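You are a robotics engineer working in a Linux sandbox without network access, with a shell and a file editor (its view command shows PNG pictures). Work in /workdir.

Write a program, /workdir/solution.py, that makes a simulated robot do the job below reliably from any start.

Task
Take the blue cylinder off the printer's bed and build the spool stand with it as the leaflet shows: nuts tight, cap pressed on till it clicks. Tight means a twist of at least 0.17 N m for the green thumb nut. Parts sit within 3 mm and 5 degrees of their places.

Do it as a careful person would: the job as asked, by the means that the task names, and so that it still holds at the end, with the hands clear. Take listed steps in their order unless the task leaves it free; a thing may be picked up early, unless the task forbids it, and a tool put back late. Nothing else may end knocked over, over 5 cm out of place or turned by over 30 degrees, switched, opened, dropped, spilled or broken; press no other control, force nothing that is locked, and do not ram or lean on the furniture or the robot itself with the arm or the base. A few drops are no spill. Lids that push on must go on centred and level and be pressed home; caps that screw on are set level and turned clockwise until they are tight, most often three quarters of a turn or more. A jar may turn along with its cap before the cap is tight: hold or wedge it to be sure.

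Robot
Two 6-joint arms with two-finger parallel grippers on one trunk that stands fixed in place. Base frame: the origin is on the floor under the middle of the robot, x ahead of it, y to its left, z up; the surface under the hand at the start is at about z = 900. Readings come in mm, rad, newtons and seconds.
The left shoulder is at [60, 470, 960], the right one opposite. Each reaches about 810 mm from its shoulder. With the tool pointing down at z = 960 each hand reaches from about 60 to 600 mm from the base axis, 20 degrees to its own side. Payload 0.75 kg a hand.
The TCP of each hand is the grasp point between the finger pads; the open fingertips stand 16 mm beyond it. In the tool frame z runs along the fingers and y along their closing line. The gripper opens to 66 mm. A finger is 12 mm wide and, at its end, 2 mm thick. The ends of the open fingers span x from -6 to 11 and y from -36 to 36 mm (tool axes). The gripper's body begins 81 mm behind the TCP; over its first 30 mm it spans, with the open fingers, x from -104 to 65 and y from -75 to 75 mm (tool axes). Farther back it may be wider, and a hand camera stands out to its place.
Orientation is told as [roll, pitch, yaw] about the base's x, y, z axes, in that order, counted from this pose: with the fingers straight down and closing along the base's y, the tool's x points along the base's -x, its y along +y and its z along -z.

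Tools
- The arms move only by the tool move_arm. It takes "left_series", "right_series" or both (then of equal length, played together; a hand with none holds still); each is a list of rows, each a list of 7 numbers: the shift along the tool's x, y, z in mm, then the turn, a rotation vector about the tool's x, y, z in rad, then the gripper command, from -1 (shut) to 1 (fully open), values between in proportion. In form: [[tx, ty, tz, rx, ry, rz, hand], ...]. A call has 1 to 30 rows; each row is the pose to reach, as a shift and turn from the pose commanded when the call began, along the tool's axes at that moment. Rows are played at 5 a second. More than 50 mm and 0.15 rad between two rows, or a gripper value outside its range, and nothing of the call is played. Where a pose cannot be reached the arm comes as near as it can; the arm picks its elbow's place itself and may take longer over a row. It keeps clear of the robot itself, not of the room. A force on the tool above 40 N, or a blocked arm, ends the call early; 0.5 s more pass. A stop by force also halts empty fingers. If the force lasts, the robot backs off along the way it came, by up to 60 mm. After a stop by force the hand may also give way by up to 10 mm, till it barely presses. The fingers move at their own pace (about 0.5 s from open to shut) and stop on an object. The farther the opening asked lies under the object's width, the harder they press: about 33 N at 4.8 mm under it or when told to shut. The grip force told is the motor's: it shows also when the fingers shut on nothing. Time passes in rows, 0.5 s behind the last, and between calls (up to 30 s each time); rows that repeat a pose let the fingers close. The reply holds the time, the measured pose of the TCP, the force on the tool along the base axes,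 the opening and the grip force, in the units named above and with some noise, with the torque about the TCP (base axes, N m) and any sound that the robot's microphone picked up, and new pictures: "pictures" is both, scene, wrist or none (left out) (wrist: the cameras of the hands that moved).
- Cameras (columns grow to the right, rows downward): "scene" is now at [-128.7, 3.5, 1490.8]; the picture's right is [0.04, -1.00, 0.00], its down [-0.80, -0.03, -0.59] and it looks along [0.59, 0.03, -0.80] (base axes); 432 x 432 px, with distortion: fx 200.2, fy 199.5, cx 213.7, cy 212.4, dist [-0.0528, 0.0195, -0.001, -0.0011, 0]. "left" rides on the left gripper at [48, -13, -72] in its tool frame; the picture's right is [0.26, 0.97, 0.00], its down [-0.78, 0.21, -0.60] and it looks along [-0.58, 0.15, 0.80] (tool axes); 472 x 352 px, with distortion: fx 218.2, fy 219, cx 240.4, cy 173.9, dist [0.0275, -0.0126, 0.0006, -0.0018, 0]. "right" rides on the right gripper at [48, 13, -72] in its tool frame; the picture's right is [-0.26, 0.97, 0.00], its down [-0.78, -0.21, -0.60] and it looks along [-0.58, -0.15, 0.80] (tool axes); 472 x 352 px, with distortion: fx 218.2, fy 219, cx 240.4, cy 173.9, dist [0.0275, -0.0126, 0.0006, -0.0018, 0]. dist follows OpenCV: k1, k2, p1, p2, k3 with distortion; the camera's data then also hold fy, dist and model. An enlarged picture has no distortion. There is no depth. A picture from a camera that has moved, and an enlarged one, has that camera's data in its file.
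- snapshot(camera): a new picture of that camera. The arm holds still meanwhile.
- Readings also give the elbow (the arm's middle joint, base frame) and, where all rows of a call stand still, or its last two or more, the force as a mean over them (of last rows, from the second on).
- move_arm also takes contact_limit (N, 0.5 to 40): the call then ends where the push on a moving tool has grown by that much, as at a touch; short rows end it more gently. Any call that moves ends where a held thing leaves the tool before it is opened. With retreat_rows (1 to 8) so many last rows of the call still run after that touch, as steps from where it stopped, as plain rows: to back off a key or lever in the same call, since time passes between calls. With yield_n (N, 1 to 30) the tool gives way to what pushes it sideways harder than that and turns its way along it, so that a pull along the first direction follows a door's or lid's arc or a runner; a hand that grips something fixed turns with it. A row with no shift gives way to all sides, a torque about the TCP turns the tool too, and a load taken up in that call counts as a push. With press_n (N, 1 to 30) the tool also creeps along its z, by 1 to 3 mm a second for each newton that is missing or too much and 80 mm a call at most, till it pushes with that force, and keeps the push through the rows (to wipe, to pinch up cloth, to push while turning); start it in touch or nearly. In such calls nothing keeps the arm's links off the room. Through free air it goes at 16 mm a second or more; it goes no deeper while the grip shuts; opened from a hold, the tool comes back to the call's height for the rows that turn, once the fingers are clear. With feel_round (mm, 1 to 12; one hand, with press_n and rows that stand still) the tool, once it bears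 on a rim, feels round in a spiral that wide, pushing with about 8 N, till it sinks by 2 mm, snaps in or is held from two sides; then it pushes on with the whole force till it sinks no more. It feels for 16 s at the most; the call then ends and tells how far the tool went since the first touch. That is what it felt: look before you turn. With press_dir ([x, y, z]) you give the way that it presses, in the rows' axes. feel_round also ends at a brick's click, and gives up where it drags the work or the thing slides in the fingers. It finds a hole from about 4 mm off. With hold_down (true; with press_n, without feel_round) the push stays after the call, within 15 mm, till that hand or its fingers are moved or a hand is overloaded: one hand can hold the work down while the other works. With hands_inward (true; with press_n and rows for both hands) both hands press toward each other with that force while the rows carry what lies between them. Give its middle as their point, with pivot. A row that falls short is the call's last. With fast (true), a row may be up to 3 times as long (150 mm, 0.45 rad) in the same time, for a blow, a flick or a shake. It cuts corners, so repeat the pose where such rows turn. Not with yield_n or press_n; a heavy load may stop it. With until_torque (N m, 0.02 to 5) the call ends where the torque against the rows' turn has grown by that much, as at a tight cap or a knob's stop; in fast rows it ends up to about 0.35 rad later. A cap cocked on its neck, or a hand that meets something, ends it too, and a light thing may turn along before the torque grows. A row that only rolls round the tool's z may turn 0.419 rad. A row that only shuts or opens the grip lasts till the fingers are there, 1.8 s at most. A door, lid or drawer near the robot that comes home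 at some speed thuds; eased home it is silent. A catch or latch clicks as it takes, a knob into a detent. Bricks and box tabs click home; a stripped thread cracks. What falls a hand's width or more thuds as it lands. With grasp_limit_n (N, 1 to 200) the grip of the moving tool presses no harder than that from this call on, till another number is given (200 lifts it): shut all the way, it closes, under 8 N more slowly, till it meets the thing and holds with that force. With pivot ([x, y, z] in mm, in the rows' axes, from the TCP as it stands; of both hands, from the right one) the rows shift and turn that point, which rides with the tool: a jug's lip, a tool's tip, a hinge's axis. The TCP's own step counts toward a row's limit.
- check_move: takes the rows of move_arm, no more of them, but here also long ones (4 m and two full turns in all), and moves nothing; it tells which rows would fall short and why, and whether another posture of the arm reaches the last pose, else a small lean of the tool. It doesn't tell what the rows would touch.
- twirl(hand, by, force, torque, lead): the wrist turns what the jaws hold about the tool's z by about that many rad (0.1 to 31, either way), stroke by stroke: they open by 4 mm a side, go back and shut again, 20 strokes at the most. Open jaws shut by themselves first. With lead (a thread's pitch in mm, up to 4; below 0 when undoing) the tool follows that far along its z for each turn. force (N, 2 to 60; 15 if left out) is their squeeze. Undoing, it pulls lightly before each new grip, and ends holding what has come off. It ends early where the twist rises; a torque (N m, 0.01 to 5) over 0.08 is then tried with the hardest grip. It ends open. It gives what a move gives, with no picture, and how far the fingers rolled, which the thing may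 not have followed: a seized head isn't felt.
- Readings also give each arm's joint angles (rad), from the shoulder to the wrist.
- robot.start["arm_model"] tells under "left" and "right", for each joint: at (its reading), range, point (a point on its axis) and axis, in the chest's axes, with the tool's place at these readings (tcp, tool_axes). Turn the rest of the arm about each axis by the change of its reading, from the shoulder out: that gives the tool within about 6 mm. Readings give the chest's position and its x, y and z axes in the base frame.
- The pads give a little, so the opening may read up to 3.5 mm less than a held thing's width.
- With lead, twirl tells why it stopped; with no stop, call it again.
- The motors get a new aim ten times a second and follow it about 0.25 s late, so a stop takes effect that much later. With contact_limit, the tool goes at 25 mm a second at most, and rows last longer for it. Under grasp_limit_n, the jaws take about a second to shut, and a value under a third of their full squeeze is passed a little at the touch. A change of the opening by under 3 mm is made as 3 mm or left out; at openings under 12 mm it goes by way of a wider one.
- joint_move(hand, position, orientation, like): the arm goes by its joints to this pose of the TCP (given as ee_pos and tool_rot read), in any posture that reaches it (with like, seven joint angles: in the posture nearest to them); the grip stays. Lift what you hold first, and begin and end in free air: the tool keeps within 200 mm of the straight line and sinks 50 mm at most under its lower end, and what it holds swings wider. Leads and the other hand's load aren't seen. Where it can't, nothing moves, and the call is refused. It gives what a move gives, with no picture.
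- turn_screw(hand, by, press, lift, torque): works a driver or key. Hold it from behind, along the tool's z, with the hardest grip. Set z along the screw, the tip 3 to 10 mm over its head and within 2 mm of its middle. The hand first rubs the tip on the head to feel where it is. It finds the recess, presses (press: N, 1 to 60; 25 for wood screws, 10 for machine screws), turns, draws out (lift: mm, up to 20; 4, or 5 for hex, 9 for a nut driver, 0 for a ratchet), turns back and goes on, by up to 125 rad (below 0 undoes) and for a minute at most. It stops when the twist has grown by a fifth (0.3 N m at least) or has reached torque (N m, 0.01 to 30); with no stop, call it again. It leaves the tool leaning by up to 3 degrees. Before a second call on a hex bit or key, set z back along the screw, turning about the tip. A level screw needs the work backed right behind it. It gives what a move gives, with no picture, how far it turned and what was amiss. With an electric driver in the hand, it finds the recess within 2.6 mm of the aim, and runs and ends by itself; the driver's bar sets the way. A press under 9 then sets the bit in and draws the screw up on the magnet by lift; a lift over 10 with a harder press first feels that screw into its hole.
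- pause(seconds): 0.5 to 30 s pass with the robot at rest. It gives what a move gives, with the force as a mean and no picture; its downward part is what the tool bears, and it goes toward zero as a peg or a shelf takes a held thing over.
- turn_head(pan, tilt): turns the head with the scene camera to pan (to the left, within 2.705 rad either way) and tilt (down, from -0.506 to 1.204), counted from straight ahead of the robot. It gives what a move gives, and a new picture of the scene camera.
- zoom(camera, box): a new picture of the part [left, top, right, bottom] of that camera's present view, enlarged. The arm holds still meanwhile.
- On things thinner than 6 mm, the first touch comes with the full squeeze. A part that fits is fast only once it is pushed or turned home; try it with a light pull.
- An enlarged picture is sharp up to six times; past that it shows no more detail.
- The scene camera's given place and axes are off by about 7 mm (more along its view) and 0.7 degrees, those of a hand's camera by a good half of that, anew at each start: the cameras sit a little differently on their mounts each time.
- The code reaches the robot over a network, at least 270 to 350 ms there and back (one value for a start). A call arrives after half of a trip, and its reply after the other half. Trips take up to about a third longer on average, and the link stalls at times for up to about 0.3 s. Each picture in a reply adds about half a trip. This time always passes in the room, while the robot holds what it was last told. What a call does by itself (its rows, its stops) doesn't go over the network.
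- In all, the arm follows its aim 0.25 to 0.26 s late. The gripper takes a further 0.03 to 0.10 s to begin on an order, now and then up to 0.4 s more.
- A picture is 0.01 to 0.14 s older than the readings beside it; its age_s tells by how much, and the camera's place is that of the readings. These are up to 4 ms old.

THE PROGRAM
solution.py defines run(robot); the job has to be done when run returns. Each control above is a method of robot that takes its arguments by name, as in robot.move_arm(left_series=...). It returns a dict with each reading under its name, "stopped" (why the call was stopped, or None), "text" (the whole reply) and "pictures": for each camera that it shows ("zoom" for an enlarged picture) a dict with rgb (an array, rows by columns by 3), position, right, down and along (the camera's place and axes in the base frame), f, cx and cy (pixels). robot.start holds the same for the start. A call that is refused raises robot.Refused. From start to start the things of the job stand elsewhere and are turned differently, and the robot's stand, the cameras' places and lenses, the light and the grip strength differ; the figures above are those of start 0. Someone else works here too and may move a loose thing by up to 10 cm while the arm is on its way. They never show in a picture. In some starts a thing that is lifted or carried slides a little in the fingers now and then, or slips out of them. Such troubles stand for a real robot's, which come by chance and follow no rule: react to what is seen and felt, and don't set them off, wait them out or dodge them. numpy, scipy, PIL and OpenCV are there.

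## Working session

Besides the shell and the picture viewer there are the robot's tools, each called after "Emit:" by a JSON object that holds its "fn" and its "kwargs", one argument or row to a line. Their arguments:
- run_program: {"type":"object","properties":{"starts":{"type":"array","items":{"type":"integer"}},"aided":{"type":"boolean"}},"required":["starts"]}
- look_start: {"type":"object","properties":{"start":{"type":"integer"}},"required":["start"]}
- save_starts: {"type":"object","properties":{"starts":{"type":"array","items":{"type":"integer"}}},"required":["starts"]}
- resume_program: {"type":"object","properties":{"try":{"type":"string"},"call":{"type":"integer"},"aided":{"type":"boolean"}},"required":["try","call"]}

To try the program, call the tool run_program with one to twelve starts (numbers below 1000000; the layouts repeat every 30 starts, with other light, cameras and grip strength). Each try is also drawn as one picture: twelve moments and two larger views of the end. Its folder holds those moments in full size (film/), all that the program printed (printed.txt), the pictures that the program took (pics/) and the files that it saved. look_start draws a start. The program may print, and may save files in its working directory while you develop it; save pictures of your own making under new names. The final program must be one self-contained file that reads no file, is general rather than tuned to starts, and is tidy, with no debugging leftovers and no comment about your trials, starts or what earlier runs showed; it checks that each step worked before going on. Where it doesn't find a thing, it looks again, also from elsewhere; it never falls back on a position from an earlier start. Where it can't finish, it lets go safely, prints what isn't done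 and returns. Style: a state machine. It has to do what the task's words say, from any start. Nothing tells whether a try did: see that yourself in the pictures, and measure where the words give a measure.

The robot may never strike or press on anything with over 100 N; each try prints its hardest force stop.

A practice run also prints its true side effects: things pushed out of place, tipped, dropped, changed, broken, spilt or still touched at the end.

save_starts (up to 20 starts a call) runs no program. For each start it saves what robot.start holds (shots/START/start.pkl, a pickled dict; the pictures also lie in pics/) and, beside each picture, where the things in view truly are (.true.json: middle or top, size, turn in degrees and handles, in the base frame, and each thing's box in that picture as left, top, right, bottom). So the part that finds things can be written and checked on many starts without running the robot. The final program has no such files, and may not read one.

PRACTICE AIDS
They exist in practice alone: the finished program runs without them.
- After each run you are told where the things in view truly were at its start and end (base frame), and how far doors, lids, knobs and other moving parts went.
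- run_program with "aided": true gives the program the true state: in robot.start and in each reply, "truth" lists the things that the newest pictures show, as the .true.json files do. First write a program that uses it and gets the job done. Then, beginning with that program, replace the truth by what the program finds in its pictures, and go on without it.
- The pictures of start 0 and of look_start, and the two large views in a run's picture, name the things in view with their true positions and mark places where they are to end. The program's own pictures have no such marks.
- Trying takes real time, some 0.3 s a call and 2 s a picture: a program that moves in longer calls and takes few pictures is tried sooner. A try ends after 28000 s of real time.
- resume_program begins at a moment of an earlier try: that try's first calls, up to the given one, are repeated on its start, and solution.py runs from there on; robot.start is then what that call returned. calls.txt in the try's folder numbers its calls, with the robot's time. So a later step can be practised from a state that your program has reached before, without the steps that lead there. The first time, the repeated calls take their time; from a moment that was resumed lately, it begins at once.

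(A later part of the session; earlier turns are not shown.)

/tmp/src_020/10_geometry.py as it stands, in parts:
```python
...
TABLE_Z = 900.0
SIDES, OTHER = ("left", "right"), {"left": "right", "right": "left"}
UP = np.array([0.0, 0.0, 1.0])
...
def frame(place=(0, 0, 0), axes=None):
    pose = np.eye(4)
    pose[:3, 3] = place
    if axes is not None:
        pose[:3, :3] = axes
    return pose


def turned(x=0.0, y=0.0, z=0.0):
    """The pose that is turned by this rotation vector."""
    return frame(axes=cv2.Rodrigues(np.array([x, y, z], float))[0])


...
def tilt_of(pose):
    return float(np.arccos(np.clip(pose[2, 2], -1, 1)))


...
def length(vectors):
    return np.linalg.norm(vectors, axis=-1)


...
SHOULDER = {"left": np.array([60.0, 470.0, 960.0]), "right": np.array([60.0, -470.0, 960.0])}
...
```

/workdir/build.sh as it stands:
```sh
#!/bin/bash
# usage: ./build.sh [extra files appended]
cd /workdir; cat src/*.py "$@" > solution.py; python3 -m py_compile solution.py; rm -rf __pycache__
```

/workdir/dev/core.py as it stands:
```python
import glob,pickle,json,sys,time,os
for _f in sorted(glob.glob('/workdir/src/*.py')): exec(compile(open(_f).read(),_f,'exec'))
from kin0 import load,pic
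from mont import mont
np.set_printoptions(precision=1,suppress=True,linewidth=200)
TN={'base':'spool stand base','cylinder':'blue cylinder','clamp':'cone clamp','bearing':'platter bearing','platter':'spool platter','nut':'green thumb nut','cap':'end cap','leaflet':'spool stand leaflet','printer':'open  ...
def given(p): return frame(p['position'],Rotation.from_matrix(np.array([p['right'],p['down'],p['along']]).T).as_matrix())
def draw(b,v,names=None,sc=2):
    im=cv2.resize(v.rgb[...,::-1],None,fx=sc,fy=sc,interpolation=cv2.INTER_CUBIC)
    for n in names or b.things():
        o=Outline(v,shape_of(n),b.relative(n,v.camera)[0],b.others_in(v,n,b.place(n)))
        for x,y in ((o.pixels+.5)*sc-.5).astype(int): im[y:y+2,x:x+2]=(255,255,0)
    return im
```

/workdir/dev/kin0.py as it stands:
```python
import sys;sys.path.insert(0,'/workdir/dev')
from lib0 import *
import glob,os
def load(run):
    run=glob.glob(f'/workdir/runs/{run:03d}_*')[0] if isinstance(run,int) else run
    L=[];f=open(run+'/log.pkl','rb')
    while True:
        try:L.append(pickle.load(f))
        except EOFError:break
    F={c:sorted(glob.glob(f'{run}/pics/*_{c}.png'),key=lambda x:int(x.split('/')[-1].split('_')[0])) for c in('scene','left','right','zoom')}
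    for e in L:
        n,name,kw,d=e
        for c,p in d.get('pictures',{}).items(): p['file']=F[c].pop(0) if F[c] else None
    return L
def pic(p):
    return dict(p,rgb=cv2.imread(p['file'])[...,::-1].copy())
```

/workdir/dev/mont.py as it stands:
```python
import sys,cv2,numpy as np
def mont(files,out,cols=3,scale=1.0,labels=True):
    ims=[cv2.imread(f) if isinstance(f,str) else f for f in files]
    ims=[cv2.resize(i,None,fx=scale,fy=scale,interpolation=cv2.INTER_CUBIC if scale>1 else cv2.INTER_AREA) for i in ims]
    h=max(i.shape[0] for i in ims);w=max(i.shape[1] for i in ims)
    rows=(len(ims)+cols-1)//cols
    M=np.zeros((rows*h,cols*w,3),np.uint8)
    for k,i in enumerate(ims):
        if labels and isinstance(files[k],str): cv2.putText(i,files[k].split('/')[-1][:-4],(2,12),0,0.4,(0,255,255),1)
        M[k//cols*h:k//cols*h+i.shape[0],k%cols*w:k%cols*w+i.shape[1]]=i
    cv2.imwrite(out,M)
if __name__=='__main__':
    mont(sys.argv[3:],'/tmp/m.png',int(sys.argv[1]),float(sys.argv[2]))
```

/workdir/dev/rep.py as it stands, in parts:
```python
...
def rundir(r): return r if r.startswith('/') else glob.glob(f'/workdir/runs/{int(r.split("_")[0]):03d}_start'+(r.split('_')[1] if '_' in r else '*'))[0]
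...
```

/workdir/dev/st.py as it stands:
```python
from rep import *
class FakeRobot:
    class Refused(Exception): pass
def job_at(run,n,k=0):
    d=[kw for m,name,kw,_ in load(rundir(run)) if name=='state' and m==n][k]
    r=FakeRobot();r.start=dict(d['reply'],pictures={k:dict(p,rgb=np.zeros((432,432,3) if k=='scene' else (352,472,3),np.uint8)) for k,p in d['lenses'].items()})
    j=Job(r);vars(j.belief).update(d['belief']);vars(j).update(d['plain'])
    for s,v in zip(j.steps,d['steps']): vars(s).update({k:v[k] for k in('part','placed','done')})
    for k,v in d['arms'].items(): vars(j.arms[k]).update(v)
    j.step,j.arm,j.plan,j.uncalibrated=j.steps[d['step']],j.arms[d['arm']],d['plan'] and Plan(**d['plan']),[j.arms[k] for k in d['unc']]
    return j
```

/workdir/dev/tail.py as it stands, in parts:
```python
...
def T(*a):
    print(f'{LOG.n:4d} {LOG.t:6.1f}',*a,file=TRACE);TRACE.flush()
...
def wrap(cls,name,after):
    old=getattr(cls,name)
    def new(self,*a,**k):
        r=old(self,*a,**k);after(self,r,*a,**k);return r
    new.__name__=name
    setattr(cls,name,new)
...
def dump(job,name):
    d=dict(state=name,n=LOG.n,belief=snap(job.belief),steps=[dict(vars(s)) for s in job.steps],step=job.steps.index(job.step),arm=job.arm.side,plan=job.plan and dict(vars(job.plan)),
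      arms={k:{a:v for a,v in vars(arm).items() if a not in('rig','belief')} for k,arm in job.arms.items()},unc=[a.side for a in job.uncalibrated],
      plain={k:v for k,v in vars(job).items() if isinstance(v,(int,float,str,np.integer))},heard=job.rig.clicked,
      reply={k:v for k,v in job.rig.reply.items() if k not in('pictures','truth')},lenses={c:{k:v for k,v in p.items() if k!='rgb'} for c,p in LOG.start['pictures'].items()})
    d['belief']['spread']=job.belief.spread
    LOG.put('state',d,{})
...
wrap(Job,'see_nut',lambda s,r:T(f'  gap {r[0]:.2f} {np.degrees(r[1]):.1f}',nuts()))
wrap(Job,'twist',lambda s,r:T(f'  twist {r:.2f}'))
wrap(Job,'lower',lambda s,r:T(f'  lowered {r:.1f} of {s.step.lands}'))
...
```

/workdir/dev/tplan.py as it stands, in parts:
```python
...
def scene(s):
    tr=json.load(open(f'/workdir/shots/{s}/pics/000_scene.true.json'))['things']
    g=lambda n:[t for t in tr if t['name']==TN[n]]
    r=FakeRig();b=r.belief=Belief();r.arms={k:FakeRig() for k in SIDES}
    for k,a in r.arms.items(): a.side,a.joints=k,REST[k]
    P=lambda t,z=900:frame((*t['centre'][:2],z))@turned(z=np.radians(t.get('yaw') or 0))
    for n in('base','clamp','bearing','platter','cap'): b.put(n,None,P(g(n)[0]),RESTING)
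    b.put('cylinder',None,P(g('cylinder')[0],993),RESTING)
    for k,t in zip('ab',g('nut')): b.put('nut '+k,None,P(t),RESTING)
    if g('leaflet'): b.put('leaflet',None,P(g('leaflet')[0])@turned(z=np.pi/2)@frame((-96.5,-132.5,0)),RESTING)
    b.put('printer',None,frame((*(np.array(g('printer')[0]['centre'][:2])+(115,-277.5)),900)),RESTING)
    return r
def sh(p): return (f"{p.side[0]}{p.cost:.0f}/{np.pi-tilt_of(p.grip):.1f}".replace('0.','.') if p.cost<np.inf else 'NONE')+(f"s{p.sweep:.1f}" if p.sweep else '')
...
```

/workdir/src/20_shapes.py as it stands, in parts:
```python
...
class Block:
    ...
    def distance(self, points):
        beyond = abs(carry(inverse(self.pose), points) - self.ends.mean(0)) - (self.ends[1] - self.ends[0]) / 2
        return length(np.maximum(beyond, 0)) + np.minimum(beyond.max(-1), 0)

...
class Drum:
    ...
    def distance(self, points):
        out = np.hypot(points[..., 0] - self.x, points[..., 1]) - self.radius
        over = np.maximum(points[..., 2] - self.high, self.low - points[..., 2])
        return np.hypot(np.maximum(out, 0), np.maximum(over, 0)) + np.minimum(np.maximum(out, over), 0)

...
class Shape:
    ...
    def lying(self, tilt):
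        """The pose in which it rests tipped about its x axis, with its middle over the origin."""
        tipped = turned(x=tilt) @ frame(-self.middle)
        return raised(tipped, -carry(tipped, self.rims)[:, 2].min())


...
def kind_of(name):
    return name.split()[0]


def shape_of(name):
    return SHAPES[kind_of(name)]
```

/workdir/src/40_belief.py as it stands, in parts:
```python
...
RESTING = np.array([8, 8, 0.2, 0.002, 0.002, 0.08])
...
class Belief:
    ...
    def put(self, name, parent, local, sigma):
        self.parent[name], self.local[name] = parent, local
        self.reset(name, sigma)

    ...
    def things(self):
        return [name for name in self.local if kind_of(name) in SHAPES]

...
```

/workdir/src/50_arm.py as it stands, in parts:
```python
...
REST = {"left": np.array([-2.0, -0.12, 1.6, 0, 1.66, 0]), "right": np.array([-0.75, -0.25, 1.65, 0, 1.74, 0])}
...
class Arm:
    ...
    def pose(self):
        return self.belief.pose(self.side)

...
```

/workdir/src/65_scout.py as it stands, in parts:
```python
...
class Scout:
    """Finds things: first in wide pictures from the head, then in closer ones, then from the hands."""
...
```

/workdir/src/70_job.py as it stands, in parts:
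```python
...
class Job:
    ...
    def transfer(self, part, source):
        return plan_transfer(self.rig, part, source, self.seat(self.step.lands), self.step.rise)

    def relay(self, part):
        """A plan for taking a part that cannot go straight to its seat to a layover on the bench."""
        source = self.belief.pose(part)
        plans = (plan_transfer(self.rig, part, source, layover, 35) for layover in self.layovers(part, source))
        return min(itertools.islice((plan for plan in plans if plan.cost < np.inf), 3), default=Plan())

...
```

```bash
cd /workdir && sed -i 's/r=FakeRig();b=r.belief=Belief();/r=FakeRig();r.whim=0;b=r.belief=Belief();/' dev/tplan.py && python3 - <<'E'
p='/workdir/dev/tail.py'
s=open(p).read()
s=s.replace("wrap(Job,'twist'","wrap(Job,'see_cap',lambda s,r:T(f'  capgap {r:.2f} tilt {tilt_of(s.belief.pose(\"cap\")):.3f} clicked {s.rig.clicked}',[(t['centre'][2],t.get('tilt')) for t in LOG.truth if t['name']=='end cap']))\nwrap(Job,'twist'")
s=s.replace("if isinstance(v,(int,float,str,np.integer))}","if isinstance(v,(int,float,str,np.integer,np.ndarray))}")
open(p,'w').write(s)
E
./build.sh && cd dev && timeout 500 python3 tplan.py 2 16 18 19 22 23 24 26 27 28 29
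```

```text
2 5 r0/1.7 r7/.6 l2/.7 (l7/.7s1.9 r3/.2) r2/.4 (r6/.4s2.4 l3/.5) r4/.4 r2/.9 r3/.4 (r1/.4)
16 5 r0/1.6 r7/.6 r3/.4 (l8/.8s1.8 r3/.2) r3/.4 (r6/.4s2.4 l3/.5) r4/.4 r2/.7 r3/.5 (r0/.2)
18 4 r2/1.7 r6/.6 r2/.4 (r6/.5s2.5 l3/.7) l6/.5 (l8/.5s1.5 r3/.4) r4/.5 l5/.9 r3/.8 (r1/.7)
19 6 r0/1.7 r7/.6 r3/.9 (r7/.7s1.9 l3/.4) l2/.4 (l6/.4s2.7 r3/.7) r5/.7 l2/.5 l3/.7 (l1/.5)
22 3 r0/1.6 r10/.9 l2/.4 (l6/.4s2.7 r3/.7) r2/.5 (r8/.7s1.6 l3/.4) l4/.7 l2/.5 l3/.5 (l1/.5)
23 4 r3/1.7 r4/.6 r2/.4 (r6/.5s2.7 l4/.5) l2/.4 (l7/.5s1.9 r3/.4) r4/.7 l2/.5 l5/.4 (l1/.5)
24 3 r3/1.7 r6/.6 l2/.4 (l7/.5s1.8 r3/.5) r2/.5 (r7/.7s1.9 l3/.4) r7/.7 l2/.7 l4/.7 (l1/.7)
26 4 r0/1.7 r6/.6 l2/.4 (l7/.5s2.2 r3/.4) r2/.4 (r7/.7s2.1 l3/.4) l4/.7 l2/.7 l4/.7 (r1/.7)
27 5 r0/1.7 l8/.6 l2/.4 (l7/.5s2.1 r3/.7) r3/.7 (r9/1.0s1.5 l3/.2) l4/.5 l2/.5 l3/.5 (l1/.5)
28 6 r5/1.7 r8/.8 r2/.5 (r8/.7s1.8 l3/.4) l2/.4 (l6/.5s2.8 r3/.7) l4/.4 l2/.5 r5/.8 (l1/.5)
29 7 r0/1.7 r6/.6 r2/.4 (r7/.7s1.9 l3/.4) l3/.4 (l6/.4s2.4 r3/.7) l4/.5 l2/.5 l3/.5 (l1/.5)
```

```bash
cd /workdir && cat dev/core.py dev/rep.py dev/events.py dev/track.py; ls runs | tail -30; du -sh runs; df -h /workdir | tail -1
```

```text
import glob,pickle,json,sys,time,os
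for _f in sorted(glob.glob('/workdir/src/*.py')): exec(compile(open(_f).read(),_f,'exec'))
from kin0 import load,pic
from mont import mont
np.set_printoptions(precision=1,suppress=True,linewidth=200)
TN={'base':'spool stand base','cylinder':'blue cylinder','clamp':'cone clamp','bearing':'platter bearing','platter':'spool platter','nut':'green thumb nut','cap':'end cap','leaflet':'spool stand leaflet','printer':'open glue pot'}
def given(p): return frame(p['position'],Rotation.from_matrix(np.array([p['right'],p['down'],p['along']]).T).as_matrix())
def draw(b,v,names=None,sc=2):
    im=cv2.resize(v.rgb[...,::-1],None,fx=sc,fy=sc,interpolation=cv2.INTER_CUBIC)
    for n in names or b.things():
        o=Outline(v,shape_of(n),b.relative(n,v.camera)[0],b.others_in(v,n,b.place(n)))
        for x,y in ((o.pixels+.5)*sc-.5).astype(int): im[y:y+2,x:x+2]=(255,255,0)
    return im
"""python3 rep.py RUN call[:name,name] ... -> /tmp/m.png ; prior in magenta, fit in cyan"""
from core import *
def rundir(r): return r if r.startswith('/') else glob.glob(f'/workdir/runs/{int(r.split("_")[0]):03d}_start'+(r.split('_')[1] if '_' in r else '*'))[0]
def views(run):
    out={};p=None
    for n,name,kw,d in load(rundir(run)):
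        if name=='zoom': p=d['pictures']['zoom']
        if name=='view': out[n]=(p,kw)
    return out
def restore(p,kw):
    b=Belief();b.__dict__.update(pickle.loads(pickle.dumps(kw['belief'])));b.spread=b.spread.astype(float)
    return b,View(kw['camera'],pic(p),kw['balls'],kw['wedges'])
def dots(im,v,b,n,pose,col,sc):
    o=Outline(v,shape_of(n),pose,b.others_in(v,n,b.place(n)))
    for x,y in ((o.pixels+.5)*sc-.5).round().astype(int): im[y:y+1+(sc>1),x:x+1+(sc>1)]=col
if __name__=='__main__':
    import os
    sc=float(os.environ.get('SC',1.3));V=views(sys.argv[1]);ims=[]
    for a in sys.argv[2:]:
        n,*names=a.split(':');b,v=restore(*V[int(n)])
        im=cv2.resize(v.rgb[...,::-1],None,fx=sc,fy=sc,interpolation=cv2.INTER_CUBIC)
        for m in (names[0].replace('_',' ').split(',') if names else []):
            dots(im,v,b,m,b.relative(m,v.camera)[0],(255,0,255),sc)
            f=b.match(v,m);dots(im,v,b,m,f.pose,(255,255,0),sc)
            print(n,m,b.accept(v,m,f),round(f.quality,2),round(f.share,2),round(f.contrast,1),b.place(m))
        cv2.putText(im,n,(2,14),0,.5,(0,255,255));ims.append(im)
    mont(ims,'/tmp/m.png',min(len(ims),int(os.environ.get('COLS',2))))
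"""lists jumps of things that lie on the table (co-worker) : python3 dev/events.py 020"""
import sys,glob,os,numpy as np
from track import entries
for r in sorted(sum((glob.glob(f'/workdir/runs/{a}_start*') for a in sys.argv[1:]),[])):
    r=os.path.basename(r);first={};out=[];state=None;held=set()
    for n,name,kw,d in entries(r):
        if name=='state': state=kw['state'];step=kw['steps'][kw['step']]['kind']
        for t in d.get('truth',[]) or []:
            c=np.array(t['centre']);k=t['name']
            if k=='support scrap' or k=='memory stick': continue
            L=first.setdefault(k,[])
            if n==0 or not L: L.append(c);continue
            dd=min(np.linalg.norm((c-p)[:2]) for p in L)
            if abs(c[2]-L[0][2])<4 and dd>8 and not (k=='blue cylinder' and state!='take'):
                L.append(c);out.append(f'{n}:{k}({state} {step}) {dd:.0f}mm t{t.get("tilt")}')
    print(r,*out)
"""python3 dev/track.py RUNDIR namepart [from to]"""
import pickle,sys
def entries(run):
    f=open(f'/workdir/runs/{run}/log.pkl','rb')
    while True:
        try: yield pickle.load(f)
        except EOFError: return
if __name__=='__main__':
    a,b=(map(int,sys.argv[3:5]) if len(sys.argv)>3 else (0,9999));last=None
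    r='%03d_start%s'%(int(sys.argv[1].split('_')[0]),sys.argv[1].split('_')[1])
    for n,name,kw,d in entries(r):
        k=[(*map(int,t['centre']),int(t['yaw']),t.get('tilt')) for t in d.get('truth',[]) or [] if sys.argv[2] in t['name']]
        if k and k!=last:
            if a<=n<=b: print(n,*k,end='; ')
            last=k
    print()
011_start0
012_start0
013_start0
014_start0
015_start0
016_start0
017_start0
018_start0
018_start12
018_start21
018_start3
019_start0
019_start1
019_start12
019_start21
019_start3
019_start7
020_start10
020_start11
020_start13
020_start14
020_start15
020_start16
020_start2
020_start4
020_start5
020_start6
020_start8
020_start9
021_start4
903M	runs
/dev/vda        252G  2.4G   79G   3% /
```

```bash
cd /workdir/dev && cat > trelay.py <<'E'
from st import *
from tplan import scene,sh
run='20_2'
L=[(n,kw['state'],kw['step']) for n,name,kw,_ in load(rundir(run)) if name=='state']
n=[n for n,s,k in L if s=='take' and k==1][0]
def fake_spots(self,radius):
    spots=np.array([(x, y, TABLE_Z) for x in range(300, 521, 20) for y in range(-240, 241, 20)]);chosen=[]
    for spot in sorted(spots, key=lambda spot: max(length(spot - SHOULDER[side]) for side in SIDES)):
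        if all(length(spot - other) > 70 for other in chosen) and all(self.belief.distance(name, spot) > radius for name in self.belief.things()): chosen.append(spot)
    return chosen
Scout.bare_spots=fake_spots
part,tilt=sys.argv[1].replace('_',' '),float(sys.argv[2])
for s in map(int,sys.argv[3:]):
    out=[];t0=time.time()
    for hd in (0,np.pi/2,np.pi,-np.pi/2):
        j=job_at(run,n);r=scene(s);vars(j.belief).update({k:v for k,v in vars(r.belief).items() if k not in('read',)})
        b=j.belief
        for k in SIDES: b.read[k]=REST[k]
        if part!='cylinder': b.put('cylinder','base',frame(UP*14),RESTING)
        j.step=next(x for x in j.steps if x.kind==kind_of(part))
        P=b.pose(part)
        if part=='cylinder': P=frame((*fake_spots(j.scout,70)[0],))
        b.put(part,None,P@turned(z=hd)@shape_of(part).lying(tilt),RESTING)
        p=j.transfer(part,b.pose(part))
        if p.cost<np.inf: out.append(sh(p))
        else: out.append('relay:'+sh(j.relay(part)))
    print(s,int(time.time()-t0),*out,flush=True)
E
timeout 280 python3 trelay.py clamp 0.81 2 16 5 7 11 20 & timeout 280 python3 trelay.py cap 1.5708 2 16 5 7 > /tmp/cap.txt; wait; cat /tmp/cap.txt
```

```text
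2 2 relay:r3/.3 r5/.5 r5/.5 r8/.5
16 2 relay:r3/.3 r6/.5 r6/.6 r8/.5
5 2 relay:r2/.3 r7/.5 relay:NONE r7/.5
7 0 r15/.9 r18/.9 l15/.5 l16/.5
11 0 r8/.6 r13/.6 r16/.6 r14/.6
20 0 l5/.5 r19/1.0 r38/1.0 l5/.5
2 3 l3/1.6 l3/1.6 r3/2.0 r4/1.6
16 2 l4/2.0 r4/2.0 r7/1.0 r6/1.0
5 3 l4/1.6 r4/1.6 l4/1.6 l4/1.6
7 2 l4/1.6 l7/1.0 l4/1.6 l3/1.6
```

```bash
cd /workdir && ./build.sh dev/tail.py && rm -rf /tmp/src_022 && cp -r src /tmp/src_022
```

```text
(no output)
```

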